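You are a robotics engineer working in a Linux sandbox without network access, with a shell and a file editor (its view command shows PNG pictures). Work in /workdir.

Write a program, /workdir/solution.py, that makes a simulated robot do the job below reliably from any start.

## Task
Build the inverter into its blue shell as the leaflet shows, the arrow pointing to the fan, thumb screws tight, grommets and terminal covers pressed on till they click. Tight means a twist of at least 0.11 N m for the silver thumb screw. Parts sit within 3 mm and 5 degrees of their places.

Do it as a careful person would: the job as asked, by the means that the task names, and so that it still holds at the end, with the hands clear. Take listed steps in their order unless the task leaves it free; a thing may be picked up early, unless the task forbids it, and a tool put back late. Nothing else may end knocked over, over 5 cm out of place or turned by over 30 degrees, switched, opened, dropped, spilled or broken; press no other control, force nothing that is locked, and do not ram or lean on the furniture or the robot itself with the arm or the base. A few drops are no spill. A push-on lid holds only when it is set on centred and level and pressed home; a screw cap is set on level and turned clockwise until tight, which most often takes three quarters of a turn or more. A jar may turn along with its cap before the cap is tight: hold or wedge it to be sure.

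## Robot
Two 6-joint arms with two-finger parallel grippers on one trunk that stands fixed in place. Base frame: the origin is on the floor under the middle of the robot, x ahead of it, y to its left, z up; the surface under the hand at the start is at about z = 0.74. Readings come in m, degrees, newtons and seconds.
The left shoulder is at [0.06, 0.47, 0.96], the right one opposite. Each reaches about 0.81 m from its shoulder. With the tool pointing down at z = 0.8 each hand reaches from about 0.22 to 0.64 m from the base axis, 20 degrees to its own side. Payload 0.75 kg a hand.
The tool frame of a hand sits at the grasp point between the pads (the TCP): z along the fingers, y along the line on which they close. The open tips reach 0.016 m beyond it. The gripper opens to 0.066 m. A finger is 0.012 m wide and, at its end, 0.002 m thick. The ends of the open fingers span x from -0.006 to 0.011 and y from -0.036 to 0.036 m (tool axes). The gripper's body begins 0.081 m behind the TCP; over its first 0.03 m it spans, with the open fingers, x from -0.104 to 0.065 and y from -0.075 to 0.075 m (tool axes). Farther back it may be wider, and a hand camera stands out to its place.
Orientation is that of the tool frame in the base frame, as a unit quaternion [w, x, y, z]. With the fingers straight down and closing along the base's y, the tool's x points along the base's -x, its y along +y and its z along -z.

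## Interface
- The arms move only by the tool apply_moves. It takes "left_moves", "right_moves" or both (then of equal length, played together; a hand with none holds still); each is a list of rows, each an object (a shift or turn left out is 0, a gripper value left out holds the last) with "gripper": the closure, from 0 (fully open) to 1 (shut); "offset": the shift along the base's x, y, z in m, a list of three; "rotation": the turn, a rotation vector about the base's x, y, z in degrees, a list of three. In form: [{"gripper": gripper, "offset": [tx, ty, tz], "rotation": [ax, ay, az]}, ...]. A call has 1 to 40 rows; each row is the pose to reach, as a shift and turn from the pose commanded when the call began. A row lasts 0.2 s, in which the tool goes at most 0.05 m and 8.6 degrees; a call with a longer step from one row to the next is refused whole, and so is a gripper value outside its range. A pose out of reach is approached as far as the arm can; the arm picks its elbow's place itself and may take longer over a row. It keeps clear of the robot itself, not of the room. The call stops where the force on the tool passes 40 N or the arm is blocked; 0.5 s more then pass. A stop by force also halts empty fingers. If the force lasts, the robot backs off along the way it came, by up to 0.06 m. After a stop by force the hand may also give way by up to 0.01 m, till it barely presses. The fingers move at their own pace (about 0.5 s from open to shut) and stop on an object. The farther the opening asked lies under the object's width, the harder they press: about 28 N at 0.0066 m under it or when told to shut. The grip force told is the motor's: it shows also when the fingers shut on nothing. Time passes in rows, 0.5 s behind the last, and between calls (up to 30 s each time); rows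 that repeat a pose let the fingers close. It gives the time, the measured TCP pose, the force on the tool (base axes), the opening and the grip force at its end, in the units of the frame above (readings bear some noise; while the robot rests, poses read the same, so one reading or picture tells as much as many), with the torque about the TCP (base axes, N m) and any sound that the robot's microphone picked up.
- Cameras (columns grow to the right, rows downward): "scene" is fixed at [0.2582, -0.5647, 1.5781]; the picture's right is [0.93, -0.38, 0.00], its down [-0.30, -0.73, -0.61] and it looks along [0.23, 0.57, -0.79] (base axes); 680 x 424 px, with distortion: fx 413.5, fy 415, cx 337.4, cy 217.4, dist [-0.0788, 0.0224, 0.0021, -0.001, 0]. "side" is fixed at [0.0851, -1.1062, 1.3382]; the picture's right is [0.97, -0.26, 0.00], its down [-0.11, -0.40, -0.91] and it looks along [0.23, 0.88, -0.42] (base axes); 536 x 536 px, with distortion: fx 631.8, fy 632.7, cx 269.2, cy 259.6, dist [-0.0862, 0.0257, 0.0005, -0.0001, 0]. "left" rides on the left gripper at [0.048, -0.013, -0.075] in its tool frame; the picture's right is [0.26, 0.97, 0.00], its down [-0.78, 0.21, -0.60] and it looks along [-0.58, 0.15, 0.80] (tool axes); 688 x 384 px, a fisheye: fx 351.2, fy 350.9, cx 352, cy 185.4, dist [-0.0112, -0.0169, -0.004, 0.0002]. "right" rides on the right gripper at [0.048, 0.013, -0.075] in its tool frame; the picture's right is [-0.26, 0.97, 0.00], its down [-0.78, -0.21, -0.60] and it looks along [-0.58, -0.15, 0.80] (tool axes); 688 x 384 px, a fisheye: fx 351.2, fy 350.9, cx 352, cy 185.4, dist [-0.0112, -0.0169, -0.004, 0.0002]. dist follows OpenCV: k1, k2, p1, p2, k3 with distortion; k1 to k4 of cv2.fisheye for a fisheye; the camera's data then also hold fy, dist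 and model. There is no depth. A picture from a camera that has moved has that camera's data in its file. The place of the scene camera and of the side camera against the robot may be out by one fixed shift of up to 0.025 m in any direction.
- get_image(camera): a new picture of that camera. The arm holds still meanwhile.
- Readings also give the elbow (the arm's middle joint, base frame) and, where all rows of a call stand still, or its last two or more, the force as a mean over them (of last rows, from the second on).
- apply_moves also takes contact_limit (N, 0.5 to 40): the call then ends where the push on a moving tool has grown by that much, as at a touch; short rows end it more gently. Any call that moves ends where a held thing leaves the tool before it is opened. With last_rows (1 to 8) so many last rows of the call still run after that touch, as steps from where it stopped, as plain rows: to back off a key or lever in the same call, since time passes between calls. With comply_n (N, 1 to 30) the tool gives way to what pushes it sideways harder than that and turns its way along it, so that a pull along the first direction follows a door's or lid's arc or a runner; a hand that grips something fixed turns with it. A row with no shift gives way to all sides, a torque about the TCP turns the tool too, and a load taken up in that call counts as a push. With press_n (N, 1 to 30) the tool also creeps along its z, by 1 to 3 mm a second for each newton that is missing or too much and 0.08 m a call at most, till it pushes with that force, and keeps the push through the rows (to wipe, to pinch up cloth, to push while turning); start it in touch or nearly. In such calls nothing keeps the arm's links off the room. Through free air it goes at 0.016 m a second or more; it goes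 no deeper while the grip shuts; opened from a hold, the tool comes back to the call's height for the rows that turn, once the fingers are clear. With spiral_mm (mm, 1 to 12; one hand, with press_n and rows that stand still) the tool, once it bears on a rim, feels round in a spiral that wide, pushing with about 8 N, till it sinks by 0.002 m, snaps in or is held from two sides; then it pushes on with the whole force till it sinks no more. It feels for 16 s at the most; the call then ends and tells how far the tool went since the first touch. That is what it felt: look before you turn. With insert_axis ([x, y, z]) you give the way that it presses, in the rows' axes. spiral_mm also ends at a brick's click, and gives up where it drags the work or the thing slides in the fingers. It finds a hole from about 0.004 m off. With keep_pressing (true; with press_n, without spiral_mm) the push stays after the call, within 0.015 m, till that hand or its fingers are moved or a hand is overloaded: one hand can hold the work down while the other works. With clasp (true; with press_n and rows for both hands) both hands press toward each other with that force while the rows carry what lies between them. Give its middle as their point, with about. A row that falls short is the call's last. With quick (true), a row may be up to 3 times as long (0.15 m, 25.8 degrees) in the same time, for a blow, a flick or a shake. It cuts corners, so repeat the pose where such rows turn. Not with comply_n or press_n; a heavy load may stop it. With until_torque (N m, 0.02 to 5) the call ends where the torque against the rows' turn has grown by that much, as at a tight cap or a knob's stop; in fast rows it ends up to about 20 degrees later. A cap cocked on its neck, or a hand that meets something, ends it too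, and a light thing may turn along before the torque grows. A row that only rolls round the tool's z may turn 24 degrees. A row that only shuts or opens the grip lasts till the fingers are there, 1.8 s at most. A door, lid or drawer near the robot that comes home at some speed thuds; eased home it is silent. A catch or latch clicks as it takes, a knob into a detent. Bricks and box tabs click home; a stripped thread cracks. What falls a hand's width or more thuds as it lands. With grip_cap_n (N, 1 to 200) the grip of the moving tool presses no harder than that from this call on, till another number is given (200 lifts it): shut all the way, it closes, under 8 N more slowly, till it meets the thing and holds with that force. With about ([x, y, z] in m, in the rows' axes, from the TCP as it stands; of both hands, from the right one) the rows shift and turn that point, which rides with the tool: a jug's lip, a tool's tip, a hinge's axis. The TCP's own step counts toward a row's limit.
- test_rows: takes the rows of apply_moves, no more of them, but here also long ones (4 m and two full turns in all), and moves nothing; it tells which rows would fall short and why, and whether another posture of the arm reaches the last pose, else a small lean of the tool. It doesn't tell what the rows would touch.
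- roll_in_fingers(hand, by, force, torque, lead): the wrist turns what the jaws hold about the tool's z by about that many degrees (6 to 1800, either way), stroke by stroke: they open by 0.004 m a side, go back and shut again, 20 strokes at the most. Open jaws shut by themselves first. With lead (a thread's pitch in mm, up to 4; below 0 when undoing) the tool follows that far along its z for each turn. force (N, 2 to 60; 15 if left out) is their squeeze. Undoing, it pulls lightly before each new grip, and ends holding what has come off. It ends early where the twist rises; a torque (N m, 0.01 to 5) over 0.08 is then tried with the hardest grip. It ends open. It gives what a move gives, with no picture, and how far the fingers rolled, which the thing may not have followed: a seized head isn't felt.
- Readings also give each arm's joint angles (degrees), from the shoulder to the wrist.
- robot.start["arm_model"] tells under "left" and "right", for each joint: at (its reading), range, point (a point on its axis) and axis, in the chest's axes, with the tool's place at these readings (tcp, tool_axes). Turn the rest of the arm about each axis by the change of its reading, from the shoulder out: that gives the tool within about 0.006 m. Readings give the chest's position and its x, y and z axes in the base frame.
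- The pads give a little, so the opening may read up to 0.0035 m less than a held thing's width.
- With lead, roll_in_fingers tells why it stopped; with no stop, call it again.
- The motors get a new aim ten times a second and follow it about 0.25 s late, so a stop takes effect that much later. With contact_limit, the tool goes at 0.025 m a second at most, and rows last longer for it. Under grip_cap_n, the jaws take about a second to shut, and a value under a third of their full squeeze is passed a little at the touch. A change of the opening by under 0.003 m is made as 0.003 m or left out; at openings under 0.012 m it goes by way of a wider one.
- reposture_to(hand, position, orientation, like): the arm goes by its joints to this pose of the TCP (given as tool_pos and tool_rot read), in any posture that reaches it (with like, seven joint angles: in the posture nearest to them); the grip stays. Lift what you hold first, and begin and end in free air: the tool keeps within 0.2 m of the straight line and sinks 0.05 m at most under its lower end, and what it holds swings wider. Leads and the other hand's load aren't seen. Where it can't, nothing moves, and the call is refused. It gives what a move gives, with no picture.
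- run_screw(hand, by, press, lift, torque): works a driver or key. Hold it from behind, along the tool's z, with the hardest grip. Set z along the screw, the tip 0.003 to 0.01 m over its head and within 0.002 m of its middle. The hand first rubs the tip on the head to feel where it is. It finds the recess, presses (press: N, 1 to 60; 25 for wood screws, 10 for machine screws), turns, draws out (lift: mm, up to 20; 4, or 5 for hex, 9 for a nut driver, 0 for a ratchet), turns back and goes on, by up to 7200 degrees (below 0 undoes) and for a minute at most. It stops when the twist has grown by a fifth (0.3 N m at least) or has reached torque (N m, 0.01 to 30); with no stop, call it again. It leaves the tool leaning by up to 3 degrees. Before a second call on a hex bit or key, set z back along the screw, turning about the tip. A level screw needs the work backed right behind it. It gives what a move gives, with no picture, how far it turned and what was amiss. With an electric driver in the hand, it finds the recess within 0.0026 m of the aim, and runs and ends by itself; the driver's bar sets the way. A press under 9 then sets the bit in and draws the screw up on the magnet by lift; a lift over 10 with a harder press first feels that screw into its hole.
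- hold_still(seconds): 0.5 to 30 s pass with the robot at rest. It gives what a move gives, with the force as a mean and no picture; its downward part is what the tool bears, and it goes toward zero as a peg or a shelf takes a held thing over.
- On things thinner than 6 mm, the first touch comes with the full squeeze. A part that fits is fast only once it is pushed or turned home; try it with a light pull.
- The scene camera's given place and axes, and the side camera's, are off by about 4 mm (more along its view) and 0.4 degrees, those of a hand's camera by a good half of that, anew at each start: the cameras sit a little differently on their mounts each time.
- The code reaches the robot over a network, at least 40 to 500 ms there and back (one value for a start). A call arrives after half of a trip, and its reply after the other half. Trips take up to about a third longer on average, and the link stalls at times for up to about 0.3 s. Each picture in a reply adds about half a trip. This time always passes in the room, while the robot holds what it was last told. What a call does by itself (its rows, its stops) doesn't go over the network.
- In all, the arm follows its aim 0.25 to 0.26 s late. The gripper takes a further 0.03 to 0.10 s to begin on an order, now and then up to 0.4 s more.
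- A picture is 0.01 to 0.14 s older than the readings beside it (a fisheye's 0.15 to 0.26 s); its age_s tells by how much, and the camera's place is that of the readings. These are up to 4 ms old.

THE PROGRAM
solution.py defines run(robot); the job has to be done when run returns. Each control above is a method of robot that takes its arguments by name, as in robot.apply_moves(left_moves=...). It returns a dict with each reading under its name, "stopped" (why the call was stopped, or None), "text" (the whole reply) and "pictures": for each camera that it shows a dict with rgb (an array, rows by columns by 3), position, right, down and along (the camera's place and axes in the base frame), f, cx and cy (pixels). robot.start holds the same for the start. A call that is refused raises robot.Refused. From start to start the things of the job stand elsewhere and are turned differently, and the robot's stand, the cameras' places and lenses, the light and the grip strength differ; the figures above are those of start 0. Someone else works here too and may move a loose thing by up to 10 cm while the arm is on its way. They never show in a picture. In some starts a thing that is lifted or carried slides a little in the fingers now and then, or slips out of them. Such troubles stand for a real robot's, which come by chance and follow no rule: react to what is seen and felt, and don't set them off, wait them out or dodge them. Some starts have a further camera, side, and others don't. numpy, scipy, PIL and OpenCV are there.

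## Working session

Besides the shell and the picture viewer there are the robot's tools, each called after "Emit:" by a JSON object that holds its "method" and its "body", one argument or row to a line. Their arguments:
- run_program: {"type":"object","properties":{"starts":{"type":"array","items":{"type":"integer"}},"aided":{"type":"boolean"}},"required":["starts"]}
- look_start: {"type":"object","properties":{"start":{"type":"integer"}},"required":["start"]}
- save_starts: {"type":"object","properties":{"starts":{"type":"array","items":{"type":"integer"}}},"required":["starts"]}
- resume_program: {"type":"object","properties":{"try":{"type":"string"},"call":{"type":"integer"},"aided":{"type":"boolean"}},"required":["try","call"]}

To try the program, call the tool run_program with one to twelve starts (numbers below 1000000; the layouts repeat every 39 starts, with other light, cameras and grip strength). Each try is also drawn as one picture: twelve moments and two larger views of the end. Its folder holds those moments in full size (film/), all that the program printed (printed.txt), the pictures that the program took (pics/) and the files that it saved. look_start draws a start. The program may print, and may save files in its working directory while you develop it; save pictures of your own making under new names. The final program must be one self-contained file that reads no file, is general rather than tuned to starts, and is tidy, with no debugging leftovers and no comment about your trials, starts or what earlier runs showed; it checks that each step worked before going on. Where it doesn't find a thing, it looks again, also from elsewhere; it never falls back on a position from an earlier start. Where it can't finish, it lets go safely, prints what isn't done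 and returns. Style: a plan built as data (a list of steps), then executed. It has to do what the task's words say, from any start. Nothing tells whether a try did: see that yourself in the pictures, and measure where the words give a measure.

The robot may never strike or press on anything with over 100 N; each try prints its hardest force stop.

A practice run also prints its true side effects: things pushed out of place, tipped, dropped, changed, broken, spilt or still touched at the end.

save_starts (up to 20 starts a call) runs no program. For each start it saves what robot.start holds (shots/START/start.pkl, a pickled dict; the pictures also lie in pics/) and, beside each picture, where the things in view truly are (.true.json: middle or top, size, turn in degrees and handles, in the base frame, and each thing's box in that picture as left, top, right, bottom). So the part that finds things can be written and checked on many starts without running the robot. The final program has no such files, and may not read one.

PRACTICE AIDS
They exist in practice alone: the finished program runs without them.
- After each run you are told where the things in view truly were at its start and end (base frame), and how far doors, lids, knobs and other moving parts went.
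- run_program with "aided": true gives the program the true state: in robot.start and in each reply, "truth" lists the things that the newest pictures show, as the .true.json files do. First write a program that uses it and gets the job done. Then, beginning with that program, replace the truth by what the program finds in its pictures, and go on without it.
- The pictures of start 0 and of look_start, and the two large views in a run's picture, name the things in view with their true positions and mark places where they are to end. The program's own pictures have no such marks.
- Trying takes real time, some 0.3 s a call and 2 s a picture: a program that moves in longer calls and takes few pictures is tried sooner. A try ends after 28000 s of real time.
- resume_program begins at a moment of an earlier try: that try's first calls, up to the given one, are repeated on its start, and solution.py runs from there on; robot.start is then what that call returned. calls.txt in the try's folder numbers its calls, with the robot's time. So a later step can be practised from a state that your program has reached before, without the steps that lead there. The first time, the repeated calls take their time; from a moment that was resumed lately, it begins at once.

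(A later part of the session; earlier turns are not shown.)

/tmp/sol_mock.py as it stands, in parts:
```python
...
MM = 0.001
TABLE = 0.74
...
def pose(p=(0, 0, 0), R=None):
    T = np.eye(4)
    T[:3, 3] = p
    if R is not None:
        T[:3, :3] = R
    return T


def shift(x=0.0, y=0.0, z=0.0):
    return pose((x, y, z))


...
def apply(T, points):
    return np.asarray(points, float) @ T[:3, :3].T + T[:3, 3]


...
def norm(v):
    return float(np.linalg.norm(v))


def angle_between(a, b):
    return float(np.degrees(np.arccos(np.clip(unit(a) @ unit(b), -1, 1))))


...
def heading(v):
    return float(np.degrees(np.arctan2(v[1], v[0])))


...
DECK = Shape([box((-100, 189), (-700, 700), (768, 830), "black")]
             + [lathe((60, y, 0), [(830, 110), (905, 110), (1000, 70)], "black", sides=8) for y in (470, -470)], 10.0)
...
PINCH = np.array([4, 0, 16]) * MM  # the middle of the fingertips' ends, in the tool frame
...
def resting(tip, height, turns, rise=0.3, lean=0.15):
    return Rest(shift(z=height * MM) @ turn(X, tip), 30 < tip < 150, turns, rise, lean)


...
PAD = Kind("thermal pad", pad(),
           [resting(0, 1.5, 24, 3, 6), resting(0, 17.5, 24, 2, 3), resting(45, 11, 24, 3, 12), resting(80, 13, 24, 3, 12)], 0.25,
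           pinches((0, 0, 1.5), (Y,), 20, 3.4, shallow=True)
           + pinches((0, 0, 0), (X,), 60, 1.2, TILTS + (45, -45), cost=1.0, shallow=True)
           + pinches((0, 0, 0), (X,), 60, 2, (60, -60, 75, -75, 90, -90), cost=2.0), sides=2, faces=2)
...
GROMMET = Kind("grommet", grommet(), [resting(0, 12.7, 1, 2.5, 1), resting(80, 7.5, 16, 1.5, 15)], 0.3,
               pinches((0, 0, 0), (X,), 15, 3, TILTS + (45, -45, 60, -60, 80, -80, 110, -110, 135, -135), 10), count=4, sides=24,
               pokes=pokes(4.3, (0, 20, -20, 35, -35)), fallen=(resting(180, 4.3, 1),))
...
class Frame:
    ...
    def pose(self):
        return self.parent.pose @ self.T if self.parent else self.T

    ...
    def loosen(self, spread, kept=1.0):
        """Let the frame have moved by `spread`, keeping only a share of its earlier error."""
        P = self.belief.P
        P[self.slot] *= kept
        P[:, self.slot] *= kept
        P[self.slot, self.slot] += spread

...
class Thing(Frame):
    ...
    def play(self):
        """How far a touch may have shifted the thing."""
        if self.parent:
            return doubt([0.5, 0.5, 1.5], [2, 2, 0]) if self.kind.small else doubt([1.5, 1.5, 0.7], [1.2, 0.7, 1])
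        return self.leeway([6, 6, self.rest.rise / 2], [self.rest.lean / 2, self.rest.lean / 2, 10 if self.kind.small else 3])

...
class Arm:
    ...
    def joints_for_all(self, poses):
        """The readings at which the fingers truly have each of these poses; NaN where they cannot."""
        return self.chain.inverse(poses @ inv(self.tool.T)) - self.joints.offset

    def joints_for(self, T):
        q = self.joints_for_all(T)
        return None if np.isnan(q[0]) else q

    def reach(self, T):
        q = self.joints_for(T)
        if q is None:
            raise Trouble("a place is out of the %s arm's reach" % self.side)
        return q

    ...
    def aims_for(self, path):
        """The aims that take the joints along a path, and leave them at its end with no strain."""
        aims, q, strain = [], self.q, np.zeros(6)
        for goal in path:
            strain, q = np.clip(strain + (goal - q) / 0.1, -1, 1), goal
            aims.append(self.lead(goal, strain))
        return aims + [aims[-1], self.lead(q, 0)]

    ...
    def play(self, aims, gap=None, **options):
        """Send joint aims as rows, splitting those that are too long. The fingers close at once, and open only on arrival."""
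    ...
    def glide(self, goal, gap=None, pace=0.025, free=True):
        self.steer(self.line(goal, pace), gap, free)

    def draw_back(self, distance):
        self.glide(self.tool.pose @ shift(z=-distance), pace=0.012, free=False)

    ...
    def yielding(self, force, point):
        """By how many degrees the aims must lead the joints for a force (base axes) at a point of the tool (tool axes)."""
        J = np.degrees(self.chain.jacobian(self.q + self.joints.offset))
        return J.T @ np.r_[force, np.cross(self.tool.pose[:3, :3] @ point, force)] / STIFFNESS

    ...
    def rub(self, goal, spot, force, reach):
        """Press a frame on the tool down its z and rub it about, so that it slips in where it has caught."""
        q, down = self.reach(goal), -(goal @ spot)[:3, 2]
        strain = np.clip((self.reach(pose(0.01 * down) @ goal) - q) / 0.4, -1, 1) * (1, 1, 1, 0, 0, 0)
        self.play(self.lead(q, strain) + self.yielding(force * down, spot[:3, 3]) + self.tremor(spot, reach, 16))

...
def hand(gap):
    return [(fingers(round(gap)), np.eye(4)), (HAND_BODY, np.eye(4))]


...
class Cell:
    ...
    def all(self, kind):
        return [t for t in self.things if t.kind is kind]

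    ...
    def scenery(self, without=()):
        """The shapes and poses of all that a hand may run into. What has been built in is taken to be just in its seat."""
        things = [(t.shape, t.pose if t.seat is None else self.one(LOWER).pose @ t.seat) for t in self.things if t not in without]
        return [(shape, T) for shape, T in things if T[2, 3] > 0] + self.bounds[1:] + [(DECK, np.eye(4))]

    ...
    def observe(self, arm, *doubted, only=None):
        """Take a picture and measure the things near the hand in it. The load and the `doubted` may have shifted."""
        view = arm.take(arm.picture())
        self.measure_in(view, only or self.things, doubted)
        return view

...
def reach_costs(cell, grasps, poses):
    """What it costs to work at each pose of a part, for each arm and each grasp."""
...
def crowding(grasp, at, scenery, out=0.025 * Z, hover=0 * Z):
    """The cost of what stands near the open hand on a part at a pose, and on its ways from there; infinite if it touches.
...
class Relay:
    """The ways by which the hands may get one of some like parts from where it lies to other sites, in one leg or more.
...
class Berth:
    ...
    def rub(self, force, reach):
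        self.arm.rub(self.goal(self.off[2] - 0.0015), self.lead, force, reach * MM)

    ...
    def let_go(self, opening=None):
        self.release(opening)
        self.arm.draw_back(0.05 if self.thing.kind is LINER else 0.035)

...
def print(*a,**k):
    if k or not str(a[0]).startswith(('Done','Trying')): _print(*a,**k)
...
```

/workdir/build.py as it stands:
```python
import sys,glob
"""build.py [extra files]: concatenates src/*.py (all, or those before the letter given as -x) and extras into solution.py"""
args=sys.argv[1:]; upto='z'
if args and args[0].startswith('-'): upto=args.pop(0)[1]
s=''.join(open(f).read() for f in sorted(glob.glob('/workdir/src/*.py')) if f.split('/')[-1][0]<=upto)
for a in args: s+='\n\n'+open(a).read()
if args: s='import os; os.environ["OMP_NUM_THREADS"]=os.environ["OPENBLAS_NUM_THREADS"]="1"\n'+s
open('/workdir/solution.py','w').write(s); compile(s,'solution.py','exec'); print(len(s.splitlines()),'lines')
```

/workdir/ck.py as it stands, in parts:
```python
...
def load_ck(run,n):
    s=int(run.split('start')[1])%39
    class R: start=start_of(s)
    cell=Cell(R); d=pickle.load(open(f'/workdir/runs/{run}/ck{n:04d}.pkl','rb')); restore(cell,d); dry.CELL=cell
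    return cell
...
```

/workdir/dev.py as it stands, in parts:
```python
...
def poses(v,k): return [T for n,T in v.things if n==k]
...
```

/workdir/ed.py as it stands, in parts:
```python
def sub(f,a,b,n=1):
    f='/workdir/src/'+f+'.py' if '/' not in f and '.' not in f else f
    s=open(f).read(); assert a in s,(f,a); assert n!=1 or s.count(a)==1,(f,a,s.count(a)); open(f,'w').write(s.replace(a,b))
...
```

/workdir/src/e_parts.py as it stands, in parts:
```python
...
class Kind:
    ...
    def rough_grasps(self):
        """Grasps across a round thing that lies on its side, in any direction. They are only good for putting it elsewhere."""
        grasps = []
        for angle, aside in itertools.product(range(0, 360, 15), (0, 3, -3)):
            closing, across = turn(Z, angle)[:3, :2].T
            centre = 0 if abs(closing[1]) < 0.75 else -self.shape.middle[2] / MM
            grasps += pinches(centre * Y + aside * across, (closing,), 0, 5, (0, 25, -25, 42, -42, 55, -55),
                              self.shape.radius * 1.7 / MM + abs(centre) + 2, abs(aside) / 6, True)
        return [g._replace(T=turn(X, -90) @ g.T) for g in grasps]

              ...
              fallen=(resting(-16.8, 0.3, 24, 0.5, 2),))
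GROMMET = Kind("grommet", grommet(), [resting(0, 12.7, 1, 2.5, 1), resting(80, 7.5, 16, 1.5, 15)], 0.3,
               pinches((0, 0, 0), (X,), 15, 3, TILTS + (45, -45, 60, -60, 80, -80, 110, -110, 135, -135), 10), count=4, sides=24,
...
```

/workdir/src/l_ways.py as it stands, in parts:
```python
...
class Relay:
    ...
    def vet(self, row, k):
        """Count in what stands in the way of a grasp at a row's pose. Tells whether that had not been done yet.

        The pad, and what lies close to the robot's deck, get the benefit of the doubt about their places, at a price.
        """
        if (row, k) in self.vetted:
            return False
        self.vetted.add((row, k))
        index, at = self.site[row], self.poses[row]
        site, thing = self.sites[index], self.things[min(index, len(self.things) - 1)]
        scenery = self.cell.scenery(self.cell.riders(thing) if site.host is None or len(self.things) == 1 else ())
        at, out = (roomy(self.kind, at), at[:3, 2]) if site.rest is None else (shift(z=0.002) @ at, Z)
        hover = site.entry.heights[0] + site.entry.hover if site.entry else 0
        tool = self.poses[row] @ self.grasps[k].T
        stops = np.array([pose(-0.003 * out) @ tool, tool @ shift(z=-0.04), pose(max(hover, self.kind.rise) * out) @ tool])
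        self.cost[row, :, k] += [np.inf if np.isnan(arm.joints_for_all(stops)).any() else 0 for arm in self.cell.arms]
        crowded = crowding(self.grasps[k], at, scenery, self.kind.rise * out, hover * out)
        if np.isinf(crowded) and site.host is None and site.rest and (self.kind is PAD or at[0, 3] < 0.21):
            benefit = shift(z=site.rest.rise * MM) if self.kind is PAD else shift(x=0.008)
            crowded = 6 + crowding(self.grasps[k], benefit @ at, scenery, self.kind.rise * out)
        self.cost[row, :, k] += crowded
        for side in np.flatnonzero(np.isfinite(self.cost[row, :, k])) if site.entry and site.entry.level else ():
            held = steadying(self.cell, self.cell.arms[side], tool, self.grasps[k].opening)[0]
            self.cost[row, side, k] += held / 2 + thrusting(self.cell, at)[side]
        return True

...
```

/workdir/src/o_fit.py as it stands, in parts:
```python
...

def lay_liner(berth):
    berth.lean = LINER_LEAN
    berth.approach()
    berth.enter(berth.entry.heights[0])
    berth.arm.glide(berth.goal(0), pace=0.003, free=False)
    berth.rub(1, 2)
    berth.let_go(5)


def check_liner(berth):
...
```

```bash
cd /workdir && cat src/j_find.py && cat ed.py ck.py ln.sh tb.sh && cat see.py | head -50
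```

```text
# ---------------------------------------------------------------- finding things in pictures

Match = namedtuple("Match", "score gain T rest level")  # level: how high over the bench the thing's support is
TELLING = ("yellow", "red", "copper", "brass")
BENCH_WIDTH = 1025  # mm; another table stands at its right


def by_height(scenery):
    """The corners of each solid of some scenery, the lowest first."""
    return sorted((apply(T, solid.corners) for shape, T in scenery for solid in shape.solids), key=lambda corners: corners[:, 2].max())


class Chart:
    """A grid on a level of the base frame, onto which pictures are laid as if seen from above.

    `ground` is how high over the bench the support of what is looked for lies.
    """

    def __init__(self, centre, half, step, ground=0.0):
        self.step, self.level, self.ground = step, centre[2], ground
        x, y = (c + step * np.arange(-round(h / step), round(h / step) + 1) for c, h in zip(centre, np.ones(2) * half))
        self.points = np.stack([*np.meshgrid(x, y, indexing="ij"), np.full((len(x), len(y)), centre[2])], -1).astype(np.float32)

    def cells(self, points):
        return (points[..., :2] - self.points[0, 0, :2]) / self.step

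    def lay(self, view, hidden=(), rim=3 * MM):
        """Where the grid falls in a picture, and what each cell is worth: less from afar, nothing where a `hidden` shape covers or shades it."""
        eye, uv, tops = view.T[:3, 3], view.project(self.points), np.full(self.points.shape[:2], -1, np.float32)
        height = eye[2] - self.level
        for corners in by_height(hidden):
            rays = np.vstack([corners, corners * (1, 1, 0) + TABLE * Z]) - eye
            self.fill(tops, eye - rays * height / np.minimum(rays[:, 2:], -0.03), corners[:, 2].max() - TABLE)
        free = cv2.dilate(tops, np.ones((2 * round(rim / self.step) + 1,) * 2)) < self.ground - MM
        return uv, np.float32(view.sample(view.clear, uv) * free * (height ** 2 / ((self.points - eye) ** 2).sum(axis=-1)) ** 2)

    def fill(self, image, points, value):
        cv2.fillConvexPoly(image, cv2.convexHull(self.cells(points)[:, ::-1].round().astype(np.int32)), value)

    def drape(self, scenery):
        """Raise the grid by the height of the scenery, where that is broad enough to bear a part."""
        heights, broad = np.zeros(self.points.shape[:2], np.float32), np.ones((1 + 2 * round(4 * MM / self.step),) * 2)
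        for corners in by_height(scenery):
            self.fill(heights, corners, corners[:, 2].max() - TABLE)
        self.ground = cv2.morphologyEx(cv2.morphologyEx(heights, cv2.MORPH_CLOSE, broad), cv2.MORPH_OPEN, broad)
        self.points[..., 2] += self.ground

    def blur(self, image, width):
        return cv2.GaussianBlur(image, (0, 0), width / self.step)

    def share(self, views, paint, hidden=()):
        """How much of each cell has a paint, over all pictures."""
        total = weight = np.float32(0)
        for view in views:
            uv, worth = self.lay(view, hidden)
            if worth.max() > 0.05:
                total, weight = total + worth * view.sample(view.shows(paint), uv) / 255, weight + worth
        return total / (weight + 0.05) + np.zeros(self.points.shape[:2], np.float32)

    def peaks(self, image, apart, count):
        """The places of the highest values."""
        image, found = image.copy(), []
        for _ in range(count):
            i, j = np.unravel_index(image.argmax(), image.shape)
            if image[i, j] > 0.05:
                found.append(self.points[i, j].astype(float))
                cv2.circle(image, (int(j), int(i)), round(apart / self.step), 0, -1)
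        return found


def evidence(view, paint, uv):
    """For (1) or against (-1) a paint at some pixels. Bare bench speaks against it most."""
    like, bench = (view.sample(view.shows(p), uv) / np.float32(255) for p in (paint, "bench"))
    return like - (1 - like) * (0.25 + 0.75 * bench)


def match(views, shape, rests, at, hidden=(), level=0.0):
    """The resting pose near a point in which a shape best explains the best few pictures, or None."""
    step = float(np.clip(shape.radius / 18, 0.8 * MM, 5 * MM))
    margin = round((0.45 * shape.radius + 4 * MM) / step)
    chart = Chart(at, 1.25 * shape.radius + margin * step, step, level)
    inner = (slice(margin, -margin),) * 2
    laid = [(view, *chart.lay(view, hidden, 0)) for view in views if norm(view.T[:3, 3] - at) < 0.45]
    laid = [(view.T[:3, 3], worth, {p: worth * evidence(view, p, uv) for p in set(shape.paints) - {"", "any"}})
            for view, uv, worth in sorted(laid, key=lambda one: -one[2][inner].sum())[:3]]
    points, best = chart.points[inner], None
    for rest in rests if laid else ():
        for T in spins(np.eye(4), rest.turns):
            T = shift(at[0], at[1], TABLE + level) @ T @ rest.T
            T[:2, 3] += at[:2] - apply(T, shape.middle)[:2]
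            gain, most = 0, 0
            for eye, worth, votes in laid:
                solid = shape.cast(apply(inv(T), eye), unit(points.reshape(-1, 3) - eye) @ T[:3, :3])[1]
                paints = shape.paints[solid].reshape(points.shape[:2])
                stencils = {p: np.float32(paints == p) * (3 if p in TELLING and p != shape.paints[0] else 1) for p in votes}
                own = sum(cv2.matchTemplate(votes[p], stencils[p], cv2.TM_CCORR) for p in votes)
                gain = gain + (own + 3 * cv2.dilate(own, np.ones((2 * round(1.6 * MM / step) + 1,) * 2))) / 4
                most = most + cv2.matchTemplate(worth + np.float32(0.05), sum(stencils.values()), cv2.TM_CCORR)
            i, j = np.unravel_index(gain.argmax(), gain.shape)
            if best is None or gain[i, j] * step ** 2 > best.gain:
                best = Match(gain[i, j] / most[i, j], gain[i, j] * step ** 2, shift((i - margin) * step, (j - margin) * step) @ T, rest, level)
    return best


def without_lines(image, length):
    """An image less the straight streaks in it that are at least so many cells long."""
    streaks, half = 0, length // 2
    for angle in np.radians(np.arange(0, 180, 12)):
        end = np.round(half * np.array([np.cos(angle), np.sin(angle)])).astype(int)
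        line = cv2.line(np.zeros((2 * half + 1,) * 2, np.uint8), (half - end).tolist(), (half + end).tolist(), 1)
        streaks = np.maximum(streaks, cv2.morphologyEx(image, cv2.MORPH_OPEN, line))
    return image - streaks


def search(views, kind, centre, half, hidden=(), count=1, supports=()):
    """The best matches for a kind of thing within an area, on the bench or else on top of `supports`; the best first."""
    size, height, found = kind.shape.radius, TABLE + apply(kind.rests[0].T, kind.shape.middle)[2], []
    chart = Chart(np.r_[centre[:2], height], half, np.clip(size / 8, 1.5 * MM, 6 * MM))
    chart.drape(supports)
    share = chart.blur(chart.share(views, kind.shape.paints[0], hidden) * (chart.ground > 0 if supports else 1), size / 8)
    if kind.small:
        share = without_lines(share, round(3.5 * size / chart.step))
    share = chart.blur(cv2.morphologyEx(share, cv2.MORPH_OPEN, np.ones((1 + round(7 * MM / chart.step),) * 2)), size / 3)
    crowded = kind in (FAN, OUTLET)
    spots = chart.peaks(share, (0.5 if crowded else 1.2) * size, count + 1 + 3 * (crowded or size < 0.04))
    matches = [match(views, kind.shape, kind.rests, spot, hidden, round(spot[2] - height, 4)) for spot in spots]
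    for one in sorted(filter(None, matches), key=lambda m: -m.gain * max(m.score, 0)):
        if all(norm((one.T - other.T)[:2, 3]) > 0.9 * size for other in found):
            found.append(one)
    return found


def largest_patch(mask):
    count, labels, stats, _ = cv2.connectedComponentsWithStats(np.uint8(mask))
    return labels == 1 + stats[1:, cv2.CC_STAT_AREA].argmax() if count > 1 else None


def find_bounds(views):
    """Where the bench ends, as a flat shape of what lies round it, and where the leaflet stands; each with its pose."""
    chart = Chart((0.52, 0, TABLE), (0.38, 0.75), 4 * MM)
    top = largest_patch(cv2.morphologyEx(np.uint8(chart.share(views, "bench") > 0.5), cv2.MORPH_OPEN, np.ones((4, 4))))
    if top is None:
        raise Trouble("the bench is not to be seen")
    x, y = (np.where(top, chart.points[..., k], np.nan) / MM for k in (0, 1))
    near = np.percentile(np.nanmin(x[:, top.any(axis=0)], axis=0), 25)
    rows = y[top.any(axis=1)][3:90]
    left = np.median(np.nanmax(rows, axis=1))
    right = max(np.percentile(np.nanmin(rows, axis=1), 8), left - BENCH_WIDTH)
    bounds = [(Shape([box(*sides, (-1, 0), "any") for sides in (
        ((0, near), (-900, 900)), ((0, 1000), (-900, right)), ((0, 1000), (left, 900)))], 20.0), shift(z=TABLE))]
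    paper = (chart.share(views, "paper", bounds) > 0.4) & (chart.points[..., 0] > near * MM + 0.3)
    paper = largest_patch(cv2.morphologyEx(np.uint8(paper), cv2.MORPH_CLOSE, np.ones((5, 5))))
    if paper is not None and paper.sum() > 100:
        corners = cv2.approxPolyDP(cv2.convexHull(chart.points[paper][:, :2].copy()), 0.012, True)[:, 0]
        sides = [(a, b) for a, b in zip(corners, np.roll(corners, -1, axis=0)) if abs(wrap(heading(b - a) + 90)) < 30]
        for a, b in sorted(sides, key=lambda side: -norm(side[1] - side[0]))[:1]:
            bounds.append((leaflet(), flat(*(a + b) / 2, heading(b - a) + 90)))
    return bounds
def sub(f,a,b,n=1):
    f='/workdir/src/'+f+'.py' if '/' not in f and '.' not in f else f
    s=open(f).read(); assert a in s,(f,a); assert n!=1 or s.count(a)==1,(f,a,s.count(a)); open(f,'w').write(s.replace(a,b))
def cut(f,a,b,new):
    f='/workdir/src/'+f+'.py' if '/' not in f and '.' not in f else f
    s=open(f).read(); i=s.index(a); j=s.index(b,i+1) if b else len(s); open(f,'w').write(s[:i]+new+s[j:])
"""offline restore of a run's checkpoint: cell=load_ck('040_start21',1624)"""
from dry import *
import dev,dry
_src=open('/workdir/exp/hook.py').read(); _a=_src.index('def _names'); _b=_src.index('def checkpoint'); _c=_src.index('def restore'); _d=_src.index("@around(None,'stand_case')")
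COUNT=[0]; CALLS={}
exec(_src[_a:_b]+_src[_c:_d])
def load_ck(run,n):
    s=int(run.split('start')[1])%39
    class R: start=start_of(s)
    cell=Cell(R); d=pickle.load(open(f'/workdir/runs/{run}/ck{n:04d}.pkl','rb')); restore(cell,d); dry.CELL=cell
    return cell
def remaining(cell): return [st for st in PLAN if free_seats(cell,st)]
def go(cell,steps=None):
    LOG.clear(); PICS.clear(); snap(cell,'start'); st=Stances(cell); steps=steps or remaining(cell); t0=time.time()
    try:
        while steps:
            step=steps[0]; stand_case(cell,st,steps)
            try: leg=fetch(cell,step)
            except NoWay:
                LOG.append('NOWAY'); st.barred.append((step,cell.one(LOWER).pose))
                if len(st.barred)>4: raise
                continue
            T=leg.site.host.pose@leg.place; q=leg.arm.joints_for(T@leg.grasp.T)
            LOG.append(f"{step.kind.name[:3] if not step.kind is SCREW else 'scr'}{leg.arm.side[0].upper()}{slant(leg.grasp) or ''}:{eff(leg,leg.pick):.1f},{eff(leg,T):.1f}(sh{q[1]:.0f} el{q[2]:.0f})")
            th=leg.thing; th.put(leg.site.host,leg.place,doubt(1,1)); th.rest=None; th.seat=leg.site.seat
            if not free_seats(cell,step): steps.pop(0)
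    except Trouble as e: LOG.append('TROUBLE '+str(e))
    print(f'{time.time()-t0:.0f}s',' '.join(LOG),flush=True)
    snap(cell,'end'); P=PICS[:11]+PICS[11:][-1:]; P+=[P[0]*0]*(-len(P)%4); cv2.imwrite('v/ck.png',np.vstack([np.hstack(P[i:i+4]) for i in range(0,len(P),4)]))
if __name__=='__main__':
    for a in sys.argv[1:]:
        r,n=a.split(':'); print(a,end=' '); go(load_ck(r if '_' in r else '040_start'+r,int(n)))
#!/bin/bash
# ln.sh RUN_startS from to : terse log by line numbers
sed -n "$2,$3p" runs/$1/log.txt | grep -v "${V:-^ o\|^ s \|CHECKP\|plan$\|  match\|  fit\|  search}" | sed -E 's/ +/ /g; s/\[ /[/g; s/\. / /g; s/\.\]/]/g; s/ c=[0-9]+ cpu=[0-9]+//; s/== t=/@/; s/ < (carry_out|run|<module>).*//; s/: the force on the tool.*one//; s/; the commanded pose is now the measured one//; s/\.0 t/ t/g; s/the thumb screw//; s/-0 /0 /g; s/TRUEOFF/TO/' | cut -c1-${W:-170} | grep -v "${X:-^$}"
#!/bin/bash
# tb.sh RUN : troubles per start
for d in /workdir/runs/$1_start*; do echo "## $(basename $d) $(grep STEP $d/log.txt | awk '{printf "%s:%s ", substr($2,1,3), $NF}')"
grep -nE "TROUBLE|FAILED" $d/log.txt | grep -v "torque grew\|no place to look" | sed -E "s/: the force on the tool.*one/ F/; s/; the commanded pose is now the measured one//; s/ < _run_code.*//" | sed -E "s/ +TROUBLE \(['\"](the |there is )?/ /; s/['\"],\) @ / @/; s/(play|steer|glide|carry_out|run|__enter__|<module>)( < |$)//g; s/ < /</g" | cut -c1-${W:-105} | awk '{k=$0; sub(/^[0-9]+:/,"",k); if(k==p){printf " +%s",substr($0,1,index($0,":")-1)}else{printf "\n%s",$0}; p=k} END{print ""}' | grep .; done
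"""see.py RUN n n n ... [z=scale] [c=x0,y0,x1,y1] [b] -> v/see.png"""
from dev import *
a=sys.argv[2:]; opt=dict(x.split('=') for x in a if '=' in x); z=float(opt.get('z',1)); ims=[]; run=sys.argv[1]
for x in a:
    if ':' in x: run,x=x.split(':')
    if not x.isdigit(): continue
    v=ob(run,int(x)); im=drawn(v,z,'b' in a)
    if 'c' in opt: x0,y0,x1,y1=[int(float(c)*z) for c in opt['c'].split(',')]; im=np.ascontiguousarray(im[y0:y1,x0:x1])
    cv2.putText(im,f'{v.n} {v.note[:24]}',(4,14),0,.45,(255,255,255),1); ims.append(im)
k=max(1,min(len(ims),1500//ims[0].shape[1])); ims+=[ims[0]*0]*(-len(ims)%k); cv2.imwrite('v/see.png',np.vstack([np.hstack(ims[i:i+k]) for i in range(0,len(ims),k)]))
```

```bash
cd /workdir && cat > /tmp/e1.py <<'E'
from ed import *
sub('l_ways','''        if np.isinf(crowded) and site.host is None and site.rest and (self.kind is PAD or at[0, 3] < 0.21):
            benefit = shift(z=site.rest.rise * MM) if self.kind is PAD else shift(x=0.008)
            crowded = 6 + crowding(self.grasps[k], benefit @ at, scenery, self.kind.rise * out)
''','''        if np.isinf(crowded) and site.host is None and site.rest and (self.kind is PAD or at[0, 3] < 0.28):
            raised = shift(z=site.rest.rise * MM * (self.kind is PAD)) @ at
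            crowded = 6 + crowding(self.grasps[k], raised, scenery[:-1] + [(DECK, shift(x=-0.008))], self.kind.rise * out)
''')
sub('e_parts','resting(80, 7.5, 16, 1.5, 15)','resting(90, 7.5, 16, 1, 5)')
sub('e_parts','(0, 25, -25, 42, -42, 55, -55),','(0, 25, -25, 42, -42, 48, -48, 55, -55),')
sub('o_fit','''    berth.rub(1, 2)
    berth.let_go(5)
''','''    berth.rub(1, 2)
    berth.let_go(5)
    wipe(berth)
''')
sub('o_fit','''def lay_liner(berth):
''','''def wipe(berth):
    """Push the liner to and fro with the shut fingertips, so that neither edge stays up on a ledge."""
    arm, grasp = berth.arm, berth.leg.grasp.T

    def touch(aside, height):
        return berth.target @ pose((0, aside, height) - apply(grasp, PINCH) * (1, 1, 0)) @ grasp

    arm.glide(touch(0, 0.02), 0, pace=0.012)
    berth.cell.observe(arm, berth.thing)
    arm.glide(touch(0, 0), pace=0.006, free=False)
    path = [arm.reach(touch(aside * MM, 0)) for aside in (0, 2, 4, 6, 7, 4, 1, -2, -5, -7, -5, -4)]
    arm.play(np.array(arm.aims_for(path)) + arm.yielding(-4 * Z, PINCH))
    berth.thing.loosen(berth.thing.play())
    arm.draw_back(0.05)


def lay_liner(berth):
''')
E
PYTHONPATH=. python /tmp/e1.py && python build.py && ls runs | tail -15 && export PYTHONPATH=$PYTHONPATH:. && grep -n CHECKP runs/053_start175/log.txt | tail -8; timeout 500 python ck.py 053_start178:358 053_start186:314
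```

```text
3201 lines
051_start120
052_start120
053_start172
053_start174
053_start175
053_start176
053_start178
053_start180
053_start184
053_start186
053_start188
053_start189
053_start191
053_start194
054_start5000
1030:CHECKPOINT 1347 2701.0
1040:CHECKPOINT 1359 2727.3
1050:CHECKPOINT 1368 2752.8
1083:CHECKPOINT 1408 2836.6
1093:CHECKPOINT 1421 2863.7
1103:CHECKPOINT 1433 2893.0
1113:CHECKPOINT 1446 2920.9
1123:CHECKPOINT 1458 2951.2
053_start178:358 29s [groR*>0.26,-0.05 0.0,0.0] [groR>0.54,-0.36 0.1,0.1] [groR>0.40,-0.40 0.6,0.6] groR:0.0,1.7(sh61 el45) linL:0.0,0.0(sh53 el63) [sheL>0.42,0.10/90 0.0,0.0] cirL:0.0,0.1(sh47 el68) <dragL 0.42,0.00/90 0.1,0.1> [padL>0.32,0.25 0.7,0.6] theL-15:0.1,0.1(sh50 el60) fanR:0.0,0.0(sh43 el77) [endR>0.52,0.00 0.1,0.3] outL-20:0.2,0.2(sh37 el91) uppR15:0.1,0.1(sh49 el61) scrR55:0.4,0.9(sh58 el59) scrR55:0.4,1.0(sh54 el68) [scrR>0.36,-0.19 0.0,0.0] scrR45:0.7,0.6(sh50 el69) [scrR*>0.30,-0.15 0.0,0.0] scrL55:0.4,1.0(sh54 el69) redR45:0.6,0.8(sh43 el90) blaR-50:0.8,0.6(sh36 el102)
053_start186:314 24s NOWAY [scrL>0.26,0.02 0.6,0.4] [scrL>0.26,0.06 0.0,0.0] [sheR>0.46,0.00/15 0.2,0.2] NOWAY [sheR>0.45,-0.12/-75 0.2,0.2] NOWAY [sheR>0.46,0.00/-165 0.3,0.3] NOWAY [sheR>0.43,-0.04/-105 0.3,0.3] NOWAY TROUBLE there is no way to bring the grommet
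```

```bash
cd /workdir && grep -n "fan" runs/053_start184/log.txt | grep -v "^[0-9]*: o" | cut -c1-200 | head -30; PYTHONPATH=$PYTHONPATH:. python see.py 053_start184 205 206 207 208 209 210 z=0.72
```

```text
27:  search fan end 0.71/1745@0.468,-0.161 0.42/1605@0.462,-0.218
28:  match fan end 0.71
110:== t=214 c=85 cpu=44 surveyed low[417.  32. 769.] y-98 t0 up[ 325. -280.  761.] y85 t0 liner[429. 338. 759.] y90 t0 board[300. 359. 765.] y113 t0 fan[ 470. -155.  771.] y179 t3 out[ 470. -227.  77
505:== t=1348 c=661 cpu=182 take fan[ 471. -155.  771.] y179 t3 right tilt 10 w 16.6 q [  37.1   37.3   88.4   -0.1   44.7 -135.2]
509:  shut 15.3 [-0.   0.1  0.1 -0.2 -0.3 -0.1] fan[ 470. -155.  770.] y180 t3 true[ 470. -149.  771.] y180.0 t88
512:== t=1367 c=670 cpu=184 bring fan to seat [ 428.4 -105.4  743.2] q [43.  52.7 58.2  7.4 76.8 30.6]
517:== t=1382 c=676 cpu=186 seek fan
519:  search fan end 0.53/1391@0.489,-0.187
520:== t=1386 c=678 cpu=187 inspect fan end [ 487.1 -182.6  770.5] 0.0
522:  match fan end 0.54
525:  match fan end 0.49
527:  -> fan lost true[ 483. -168.  764.] y-167.0 t4
528:  search fan end 0.53/1332@0.492,-0.187
529:== t=1394 c=682 cpu=189 inspect fan end [ 490.1 -182.6  773.3] 0.0028
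531:  match fan end 0.5
534:  match fan end 0.53
536:  -> fan lost true[ 483. -168.  764.] y-167.0 t4
538:  search fan end 0.46/1647@0.487,-0.180
539:== t=1407 c=688 cpu=191 inspect fan end [ 484.1 -176.6  770.5] 0.0
541:  match fan end 0.54
544:  match fan end 0.44
546:  -> fan lost true[ 483. -168.  764.] y-167.0 t4
547:  search fan end 0.44/1568@0.487,-0.180
548:== t=1415 c=692 cpu=193 inspect fan end [ 484.1 -176.6  773.3] 0.0028
550:  match fan end 0.56
553:  match fan end 0.49
555:  -> fan lost true[ 483. -168.  764.] y-167.0 t4
557:  search fan end 0.47/2970@0.486,-0.179
558:== t=1428 c=698 cpu=196 inspect fan end [ 482.4 -175.9  770.5] 0.0
560:  match fan end 0.52
```

View /workdir/v/see.png

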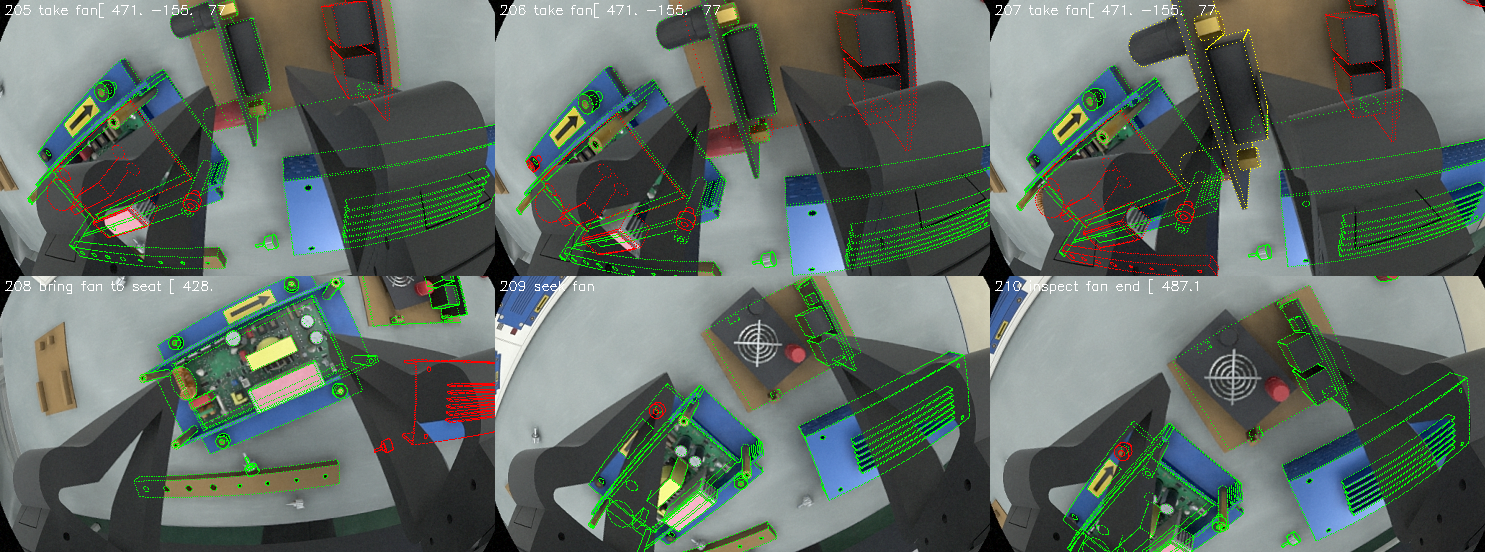

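```bash
cd /workdir && sed -n 505,522p runs/053_start184/log.txt | cut -c1-250; grep -n "no way" runs/053_start175/log.txt | head -3;  grep -n CHECKP runs/053_start175/log.txt | sed -n 10,22p
```

```text
== t=1348 c=661 cpu=182 take fan[ 471. -155.  771.] y179 t3 right tilt 10 w 16.6 q [  37.1   37.3   88.4   -0.1   44.7 -135.2]
 o205 r fan:0.78/1.1 low:0.85/0.5 strip:0.90/0.9 up:1.00/0.4 rack:0.49/0.6 scr1:0.45/0.5 gro1:0.76/0.5 | board:0.10(51) out:0.24(109)
 o206 r fan:0.66/0.1 low:0.80/0.3 strip:0.93/0.2 up:0.99/0.1 scr1:0.48/0.1 gro1:0.69/0.3 | board:0.00(97) rack:0.21(28) out:0.28(81) gro3:0.41(37)
 s n=1 left=0.22 [-0.1  0.2 -0.1 -0.3 -0.3 -0.1]
  shut 15.3 [-0.   0.1  0.1 -0.2 -0.3 -0.1] fan[ 470. -155.  770.] y180 t3 true[ 470. -149.  771.] y180.0 t88
 o207 r fan:0.68/0.7 low:0.70/0.4 up:0.91/0.3 rack:0.84/0.2 scr1:0.58/0.5 gro1:0.82/0.2 | board:0.02(97) out:0.26(91)
  inhand 15.3 [-1.2  0.7  0.7  2.2  1.9 -0.5]
== t=1367 c=670 cpu=184 bring fan to seat [ 428.4 -105.4  743.2] q [43.  52.7 58.2  7.4 76.8 30.6]
   !! 1370.0 stopped in row 5 (right hand): the held thing left the tool; the commanded pose is now the measured one
   TROUBLE ('the right hand was stopped in row 5 (right hand): the held thing left the tool; the commanded pose is now the measured one',) @ play < steer < go < travel < approach < insert < slide_in < carry_out
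 o208 r low:0.80/1.4 strip:1.00/1.4 board:0.35/1.4 rack:0.69/1.3 out:0.37/1.3 pad:0.72/1.3 scr2:0.48/1.3 gro0:0.81/1.3 gro1:0.87/1.4 gro2:0.83/1.5 gro3:0.85/1.5 | 
  located low[399.   3. 770.] y105 t0 -> low[399.   3. 770.] y105 t0 true[398.  10. 769.] y105.0 t0
== t=1382 c=676 cpu=186 seek fan
 o209 r low:0.84/0.3 strip:0.97/0.5 up:0.91/0.2 board:0.35/0.3 rack:0.53/0.3 out:0.47/0.4 pad:0.70/0.7 gro0:0.87/0.3 | 
  search fan end 0.53/1391@0.489,-0.187
== t=1386 c=678 cpu=187 inspect fan end [ 487.1 -182.6  770.5] 0.0
 o210 r low:0.73/0.2 up:0.99/0.4 board:0.48/0.2 rack:0.50/0.3 out:0.41/0.2 pad:0.44/0.2 red:1.00/0.3 scr1:0.65/0.4 gro0:0.74/0.2 | 
  match fan end 0.54
692:   TROUBLE ('there is no way to bring the upper shell',) @ fetch < carry_out < run < <module> < _run_code < _run_module_as_main
712:   TROUBLE ('there is no way to bring the upper shell',) @ fetch < carry_out < run < <module> < _run_code < _run_module_as_main
733:   TROUBLE ('there is no way to bring the upper shell',) @ fetch < carry_out < run < <module> < _run_code < _run_module_as_main
272:CHECKPOINT 369 746.9
292:CHECKPOINT 396 802.5
333:CHECKPOINT 441 892.4
419:CHECKPOINT 574 1145.8
421:CHECKPOINT 574 1145.8
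481:CHECKPOINT 681 1339.2
483:CHECKPOINT 681 1339.2
517:CHECKPOINT 728 1434.0
519:CHECKPOINT 728 1434.0
559:CHECKPOINT 786 1539.5
561:CHECKPOINT 786 1539.5
567:CHECKPOINT 791 1558.3
569:CHECKPOINT 791 1558.3
```

```bash
cd /workdir && ls -d runs/0[3-5]*_start* | wc -l; for f in runs/0[2-5]*_start*/log.txt; do awk -v f=$f '/^== t=/{n=$0} /TROUBLE.*(left the tool|has left the fingers)/{split(n,a," "); print f, a[2], a[5], a[6], a[7], a[8]}' $f; done | sed 's/runs.//; s/.log.txt//' | cut -c1-80 | column -c 200 | head -60
```

```text
99bash: column: command not found
```

```bash
cd /workdir && W=200 ./ln.sh 053_start175 660 735; export PYTHONPATH=$PYTHONPATH:.; cat > /tmp/c.py <<'E'
from ck import *
cell=load_ck('053_start186',314)
for t in cell.all(GROMMET): print(t.middle, angle_between(t.pose[:3,2],Z), heading(t.pose[:3,2]), t.seat is not None, t.lost, [norm((t.middle-a.chain.shoulder)[:2]) for a in cell.arms])
E
python /tmp/c.py
```

```text
 sunk True [0.3 0.8 1.8 0.5 -0.2 0.1] F [-1.2 -1.1 -1.3] gap 23.7
 result out True [0.4 0.9 0.3 -0.2 0.4 0.3] true[306 -36 765] y1 t73
@1808 take out[301 -35 765] y0 t17 left tilt 0 w 24.1 q [59.6 42.6 79.9 17.8 42.3 -129 ]
 shut 23.7 [-0.5 1 0.5 0.2 -0.3 -0.2] out[300 -35 765] y0 t17 true[306 -36 765] y1 t73
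 inhand 23.7 [0.9 -0.8 1 -1.5 -0.3 0.2]
@1836 bring out to seat [386.2 196.7 742.6] q [37.8 30 101.1 6.6 46.7 37.1]
 entered 0.0266 [0.8 -0.4 24.5 -0.1 -0.3 0.1] F [-1.8 1.3 -1.9] gap 23.7
 rub 2 from 1.4 [-0.4 -0.6 0.8 -0.3 0.2 -0.5] F [1.2 -0.2 16.4] gap 23.7
 sunk True [0 -0.6 1.1 -0.3 0.1 -0.2] F [1.2 -0.2 16.4] gap 23.7
 result out True [-0.3 -0.3 0.4 -0.9 -0.1 -0.2] TO[0.2 -0.9 0.1] y0 t88
STEP outlet end 1872
@1872 review pad
 result pad True [-0.4 0.1 0.4 0.6 0.1 0.2] TO[-0.5 1.6 1.8] y0 t3
 TROUBLE ('there is no way to bring the upper shell',) @ fetch
 located low[389 84 770] y91 t0 -> low[389 84 769] y91 t0 true[393 83 769] y91 t0
@1886 slide to [0.4 0.2] 105 4
@1886 take low[389 84 769] y91 t0 left tilt 0 w 3 q [45.9 54.6 56.4 5.7 68.2 -44.1]
 shut 2.6 [-0.4 0.8 1.1 0.2 0.4 0 ] low[389 84 769] y91 t0 true[393 83 769] y91 t0
 located low[389 160 770] y105 t0 -> low[390 160 770] y106 t0 true[394 159 769] y106 t0
 slid low[390 160 770] y106 t0 true[394 159 769] y106 t0
@1921 review pad
 result pad True [-0.4 0.3 0.6 0.2 -0.1 -0.1] TO[-0.9 2.8 1.8] y0 t3
 TROUBLE ('there is no way to bring the upper shell',) @ fetch
 located low[390 160 770] y106 t0 -> low[390 160 770] y106 t0 true[394 159 769] y106 t0
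@1935 slide to [0.4 0.2] 105 3
@1935 take low[390 160 770] y106 t0 left tilt 0 w 3 q [38.7 43 79.6 5.5 56.2 -36.5]
 shut 2.6 [-0.4 0 1 0 -0.1 -0.1] low[390 160 770] y106 t0 true[394 159 769] y106 t0
 located low[437 196 770] y107 t0 -> low[437 196 770] y107 t0 true[441 194 769] y107 t0
 slid low[437 196 770] y107 t0 true[441 194 769] y107 t0
@1967 review pad
 result pad True [-0.7 0.4 0.6 0.2 -0.1 0 ] TO[0.6 2.9 1.8] y0 t3
 TROUBLE ('there is no way to bring the upper shell',) @ fetch
 located low[437 196 770] y107 t0 -> low[437 196 770] y107 t0 true[441 194 769] y107 t0
[ 0.39 -0.16  0.75] 0.049450700157109985 147.21932178655445 True False [0.7110386418608301, 0.45007827795867356]
[ 0.51 -0.16  0.75] 0.4171101651073639 -166.70022109015227 True False [0.7724538814120216, 0.5464100976336819]
[ 0.38 -0.02  0.75] 0.4605288588792634 -112.72672650278082 True False [0.5887966900490305, 0.5533397845027337]
[ 0.65 -0.04  0.75] 89.14692514409188 60.97213492529565 False False [0.7827093161384799, 0.730560351501991]
```

```bash
cd /workdir && for f in runs/0[2-5]*_start*/log.txt; do awk -v f=$f '/^== t=/{n=$0} /TROUBLE.*(left the tool|has left the fingers)/{split(n,a," "); printf "%s %s %s %s;  ", f, a[2], a[5], a[6]}' $f; done | sed 's/runs.//g; s/.log.txt//g; s/_start/:/g'; echo; ls -d runs/0[2-5]*_start* | sed 's/_start.*//' | uniq -c | tr '\n' ' '; awk 'NR<=692 && /CHECKP/{l=$0} END{print l}' runs/053_start175/log.txt
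```

```text
030:9 t=297 take liner[430.;  032:3 t=799 bring liner;  032:3 t=916 bring liner;  032:3 t=1033 bring liner;  032:3 t=1158 bring liner;  032:3 t=1280 bring liner;  032:3 t=1403 bring liner;  032:3 t=1508 take liner[470.;  032:9 t=397 bring liner;  035:1 t=1809 bring scr2;  035:1 t=1818 bring scr2;  035:1 t=2015 bring scr3;  035:1 t=2015 bring scr3;  035:12 t=764 take liner[427.;  035:12 t=886 take liner[373.;  035:12 t=918 take liner[371.;  035:3 t=789 bring pad;  035:3 t=796 bring pad;  035:3 t=2110 take out[;  035:3 t=2129 bring out;  035:3 t=3606 bring scr3;  035:3 t=3606 bring scr3;  035:3 t=3941 seek pad;  035:6 t=1065 bring scr1;  035:6 t=1065 bring scr1;  035:8 t=1290 take liner[473.;  035:9 t=305 take liner[430.;  035:9 t=2661 bring scr2;  038:2 t=1816 bring scr0;  038:2 t=1816 bring scr0;  038:2 t=2183 bring scr2;  038:2 t=2183 bring scr2;  038:2 t=2183 bring scr2;  038:2 t=2183 bring scr2;  040:12 t=2258 bring scr1;  040:12 t=2647 bring scr2;  040:12 t=3136 bring scr3;  040:12 t=3136 bring scr3;  040:12 t=3136 bring scr3;  040:14 t=1619 bring scr0;  040:21 t=2320 bring scr0;  040:21 t=2681 bring scr3;  040:21 t=3183 bring scr1;  040:25 t=1190 bring scr0;  040:3 t=3690 bring scr1;  040:33 t=1589 bring scr3;  040:33 t=2465 bring scr1;  040:7 t=1168 take up[;  040:7 t=1808 bring scr2;  040:7 t=1808 bring scr2;  040:7 t=1808 bring scr2;  041:25 t=1190 bring scr0;  041:25 t=1741 bring scr2;  041:25 t=2076 bring scr3;  044:49 t=1662 take low[551.;  044:54 t=992 bring gro1;  044:54 t=1338 bring gro1;  044:70 t=1222 take board[354.;  044:73 t=1624 take low[504.;  044:73 t=3045 take low[525.;  044:75 t=996 take fan[516.;  044:75 t=2600 take low[478.;  047:82 t=2873 bring blk;  047:88 t=1026 bring low;  047:88 t=2115 bring liner;  048:117 t=656 bring liner;  048:117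 t=709 bring liner;  048:117 t=736 take liner[436.;  048:117 t=806 bring liner;  048:117 t=858 bring liner;  048:117 t=1432 bring scr1;  048:117 t=1432 bring scr1;  048:119 t=333 bring low;  048:124 t=1272 take up[;  048:124 t=1337 bring up;  048:129 t=1392 bring pad;  048:129 t=2462 bring scr3;  053:184 t=1367 bring fan;  053:186 t=827 bring low;  
      1 runs/020       1 runs/021       1 runs/022       1 runs/023       1 runs/024       1 runs/025       1 runs/026      12 runs/027       2 runs/028       2 runs/029       3 runs/030       1 runs/031       5 runs/032       1 runs/033       9 runs/034       9 runs/035       1 runs/036       1 runs/037       1 runs/038       1 runs/039       9 runs/040       1 runs/041       1 runs/042       1 runs/043      12 runs/044       1 runs/045       1 runs/046      12 runs/047      12 runs/048       1 runs/049       1 runs/050       1 runs/051       1 runs/052      12 runs/053       1 runs/054 CHECKPOINT 949 1876.2
```

```bash
cd /workdir && export PYTHONPATH=$PYTHONPATH:.; cat > /tmp/c.py <<'E'
from ck import *
cell=load_ck('053_start186',314)
t=cell.all(GROMMET)[3]
print(t.pose, t.rest)
G=GROMMET.rough_grasps
r=Relay(cell,[t],[],grasps=G)
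print('finite before vet',np.isfinite(r.cost).sum(), len(G))
c=reach_costs(cell,G,r.poses); print('reach finite',np.isfinite(c).sum())
for row,side,k in np.argwhere(np.isfinite(c)):
    T=r.poses[row]@G[k].T; corners=apply(T,np.vstack([s.hull for s,_ in hand(G[k].opening)]))
    a=cell.arms[side]
    stops=np.array([pose(-0.003*Z)@T,T@shift(z=-0.04),pose(0.014*Z)@T])
    print(row,side,k,round(c[row,side,k],1),'tilt',round(angle_between(T[:3,2],-Z)),'low',round((corners[:,2].min()-TABLE)*1e3,1),np.isnan(a.joints_for_all(stops)[:,0]), a.joints_for(T))
E
python /tmp/c.py | head -40; cat src/f_arm.py
```

```text
[[-0.87  0.    0.49  0.65]
 [ 0.49 -0.02  0.87 -0.04]
 [ 0.01  1.    0.01  0.75]
 [ 0.    0.    0.    1.  ]] Rest(T=array([[ 1.  ,  0.  ,  0.  ,  0.  ],
       [ 0.  ,  0.  , -1.  ,  0.  ],
       [ 0.  ,  1.  ,  0.  ,  0.01],
       [ 0.  ,  0.  ,  0.  ,  1.  ]]), lying=True, turns=16, rise=1, lean=5)
finite before vet 3 648
reach finite 6
0 1 320 7.0 tilt 49 low -11.1 [ True False False] None
0 1 600 9.9 tilt 48 low 2.3 [ True False False] None
0 1 609 6.4 tilt 48 low 2.3 [ True False False] [ 36.75  68.25  46.1  -12.43  17.32  15.24]
0 1 629 5.6 tilt 56 low -2.6 [ True False False] [ 32.34  68.05  50.95  62.51  12.23 -70.18]
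0 1 636 9.1 tilt 49 low 2.3 [ True False False] None
0 1 647 8.2 tilt 56 low -2.5 [ True False False] None


# ---------------------------------------------------------------- the arms

UPPER_ARM, FOREARM, WRIST = np.hypot(0.3, 0.06), 0.3, 0.2
CROOK = np.degrees(np.arctan2(0.06, 0.3))
JOINT_RANGE = np.array([[-60, -90, 14, -150, 8, -163], [120, 68.5, 165, 150, 118, 163]])
POINTING_DOWN = turn(Y, 180)


class Chain:
    """The geometry of one arm. Joints are in degrees: waist, shoulder, elbow, forearm roll, pitch, roll."""

    def __init__(self, side):
        self.sense = 1 if side == "right" else -1
        self.shoulder = np.array([0.06, -0.47 * self.sense, 0.96])

    def links(self, q):
        """The frames just after each joint, and last the tool's."""
        frames = [pose(self.shoulder) @ turn(Z, self.sense * q[0])]
        for length, axis, angle in ((0, Y, q[1] + CROOK), (UPPER_ARM, Y, q[2] - CROOK), (FOREARM, Z, self.sense * q[3]),
                                    (0, Y, q[4]), (0, Z, self.sense * q[5]), (WRIST, Z, 0)):
            frames.append(frames[-1] @ shift(z=length) @ turn(axis, angle))
        return frames

    def forward(self, q):
        return self.links(q)[-1]

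    def jacobian(self, q):
        """The tool's shift (m) and turn (radians) in base axes for each degree of each joint."""
        *frames, tool = self.links(q)
        axes = np.array([T[:3, 1] if k in (1, 2, 4) else self.sense * T[:3, 2] for k, T in enumerate(frames)])
        arms = tool[:3, 3] - np.array([T[:3, 3] for T in frames])
        return np.radians(np.c_[np.cross(axes, arms), axes].T)

    def inverse(self, T):
        """The joints for a pose, or for each of many; NaN where it is out of reach."""
        x, y, z = np.moveaxis(T[..., :3, 3] - WRIST * T[..., :3, 2] - self.shoulder, -1, 0)
        span = np.sqrt(x * x + y * y + z * z)
        span = np.where((span > 0.1) & (span < UPPER_ARM + FOREARM), span, np.nan)
        waist = np.arctan2(y, x)
        lean = np.arctan2(np.hypot(x, y), z) - np.arccos((UPPER_ARM ** 2 + span ** 2 - FOREARM ** 2) / (2 * UPPER_ARM * span))
        bend = np.pi - np.arccos((UPPER_ARM ** 2 + FOREARM ** 2 - span ** 2) / (2 * UPPER_ARM * FOREARM))
        rx, ry, rz = np.moveaxis(T[..., :3, :3], (-2, -1), (0, 1))
        rx, ry = np.cos(waist) * rx + np.sin(waist) * ry, np.cos(waist) * ry - np.sin(waist) * rx
        rx, rz = np.cos(lean + bend) * rx - np.sin(lean + bend) * rz, np.cos(lean + bend) * rz + np.sin(lean + bend) * rx
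        q = np.degrees(np.stack([self.sense * waist, lean, bend, self.sense * np.arctan2(ry[2], rx[2]),
                                 np.arccos(np.clip(rz[2], -1, 1)), self.sense * np.arctan2(rz[1], -rz[0])], -1))
        q += (0, -CROOK, CROOK, 0, 0, 0)
        return np.where(((q >= JOINT_RANGE[0]) & (q <= JOINT_RANGE[1])).all(axis=-1, keepdims=True), q, np.nan)


def lag(chain, q):
    """By how many degrees weight leaves each joint off its aim, and by how many friction holds it back."""
    _, shoulder, elbow, wrist, _, _, tool = (np.hypot(*(T[:2, 3] - chain.shoulder[:2])) for T in chain.links(q))
    upper, fore, hand = elbow - shoulder, wrist - elbow, tool - wrist
    return (np.array([0, 0.27 + 3.15 * upper + 2.25 * fore + 0.6 * hand, 1.3 * fore - 0.1, 0, 0, 0]),
            np.array([0.19, 0.6 + 1.7 * upper + 0.95 * fore + 0.6 * hand, 0.38 + 0.35 * fore, 0.29, 0.32, 0.27]))
```

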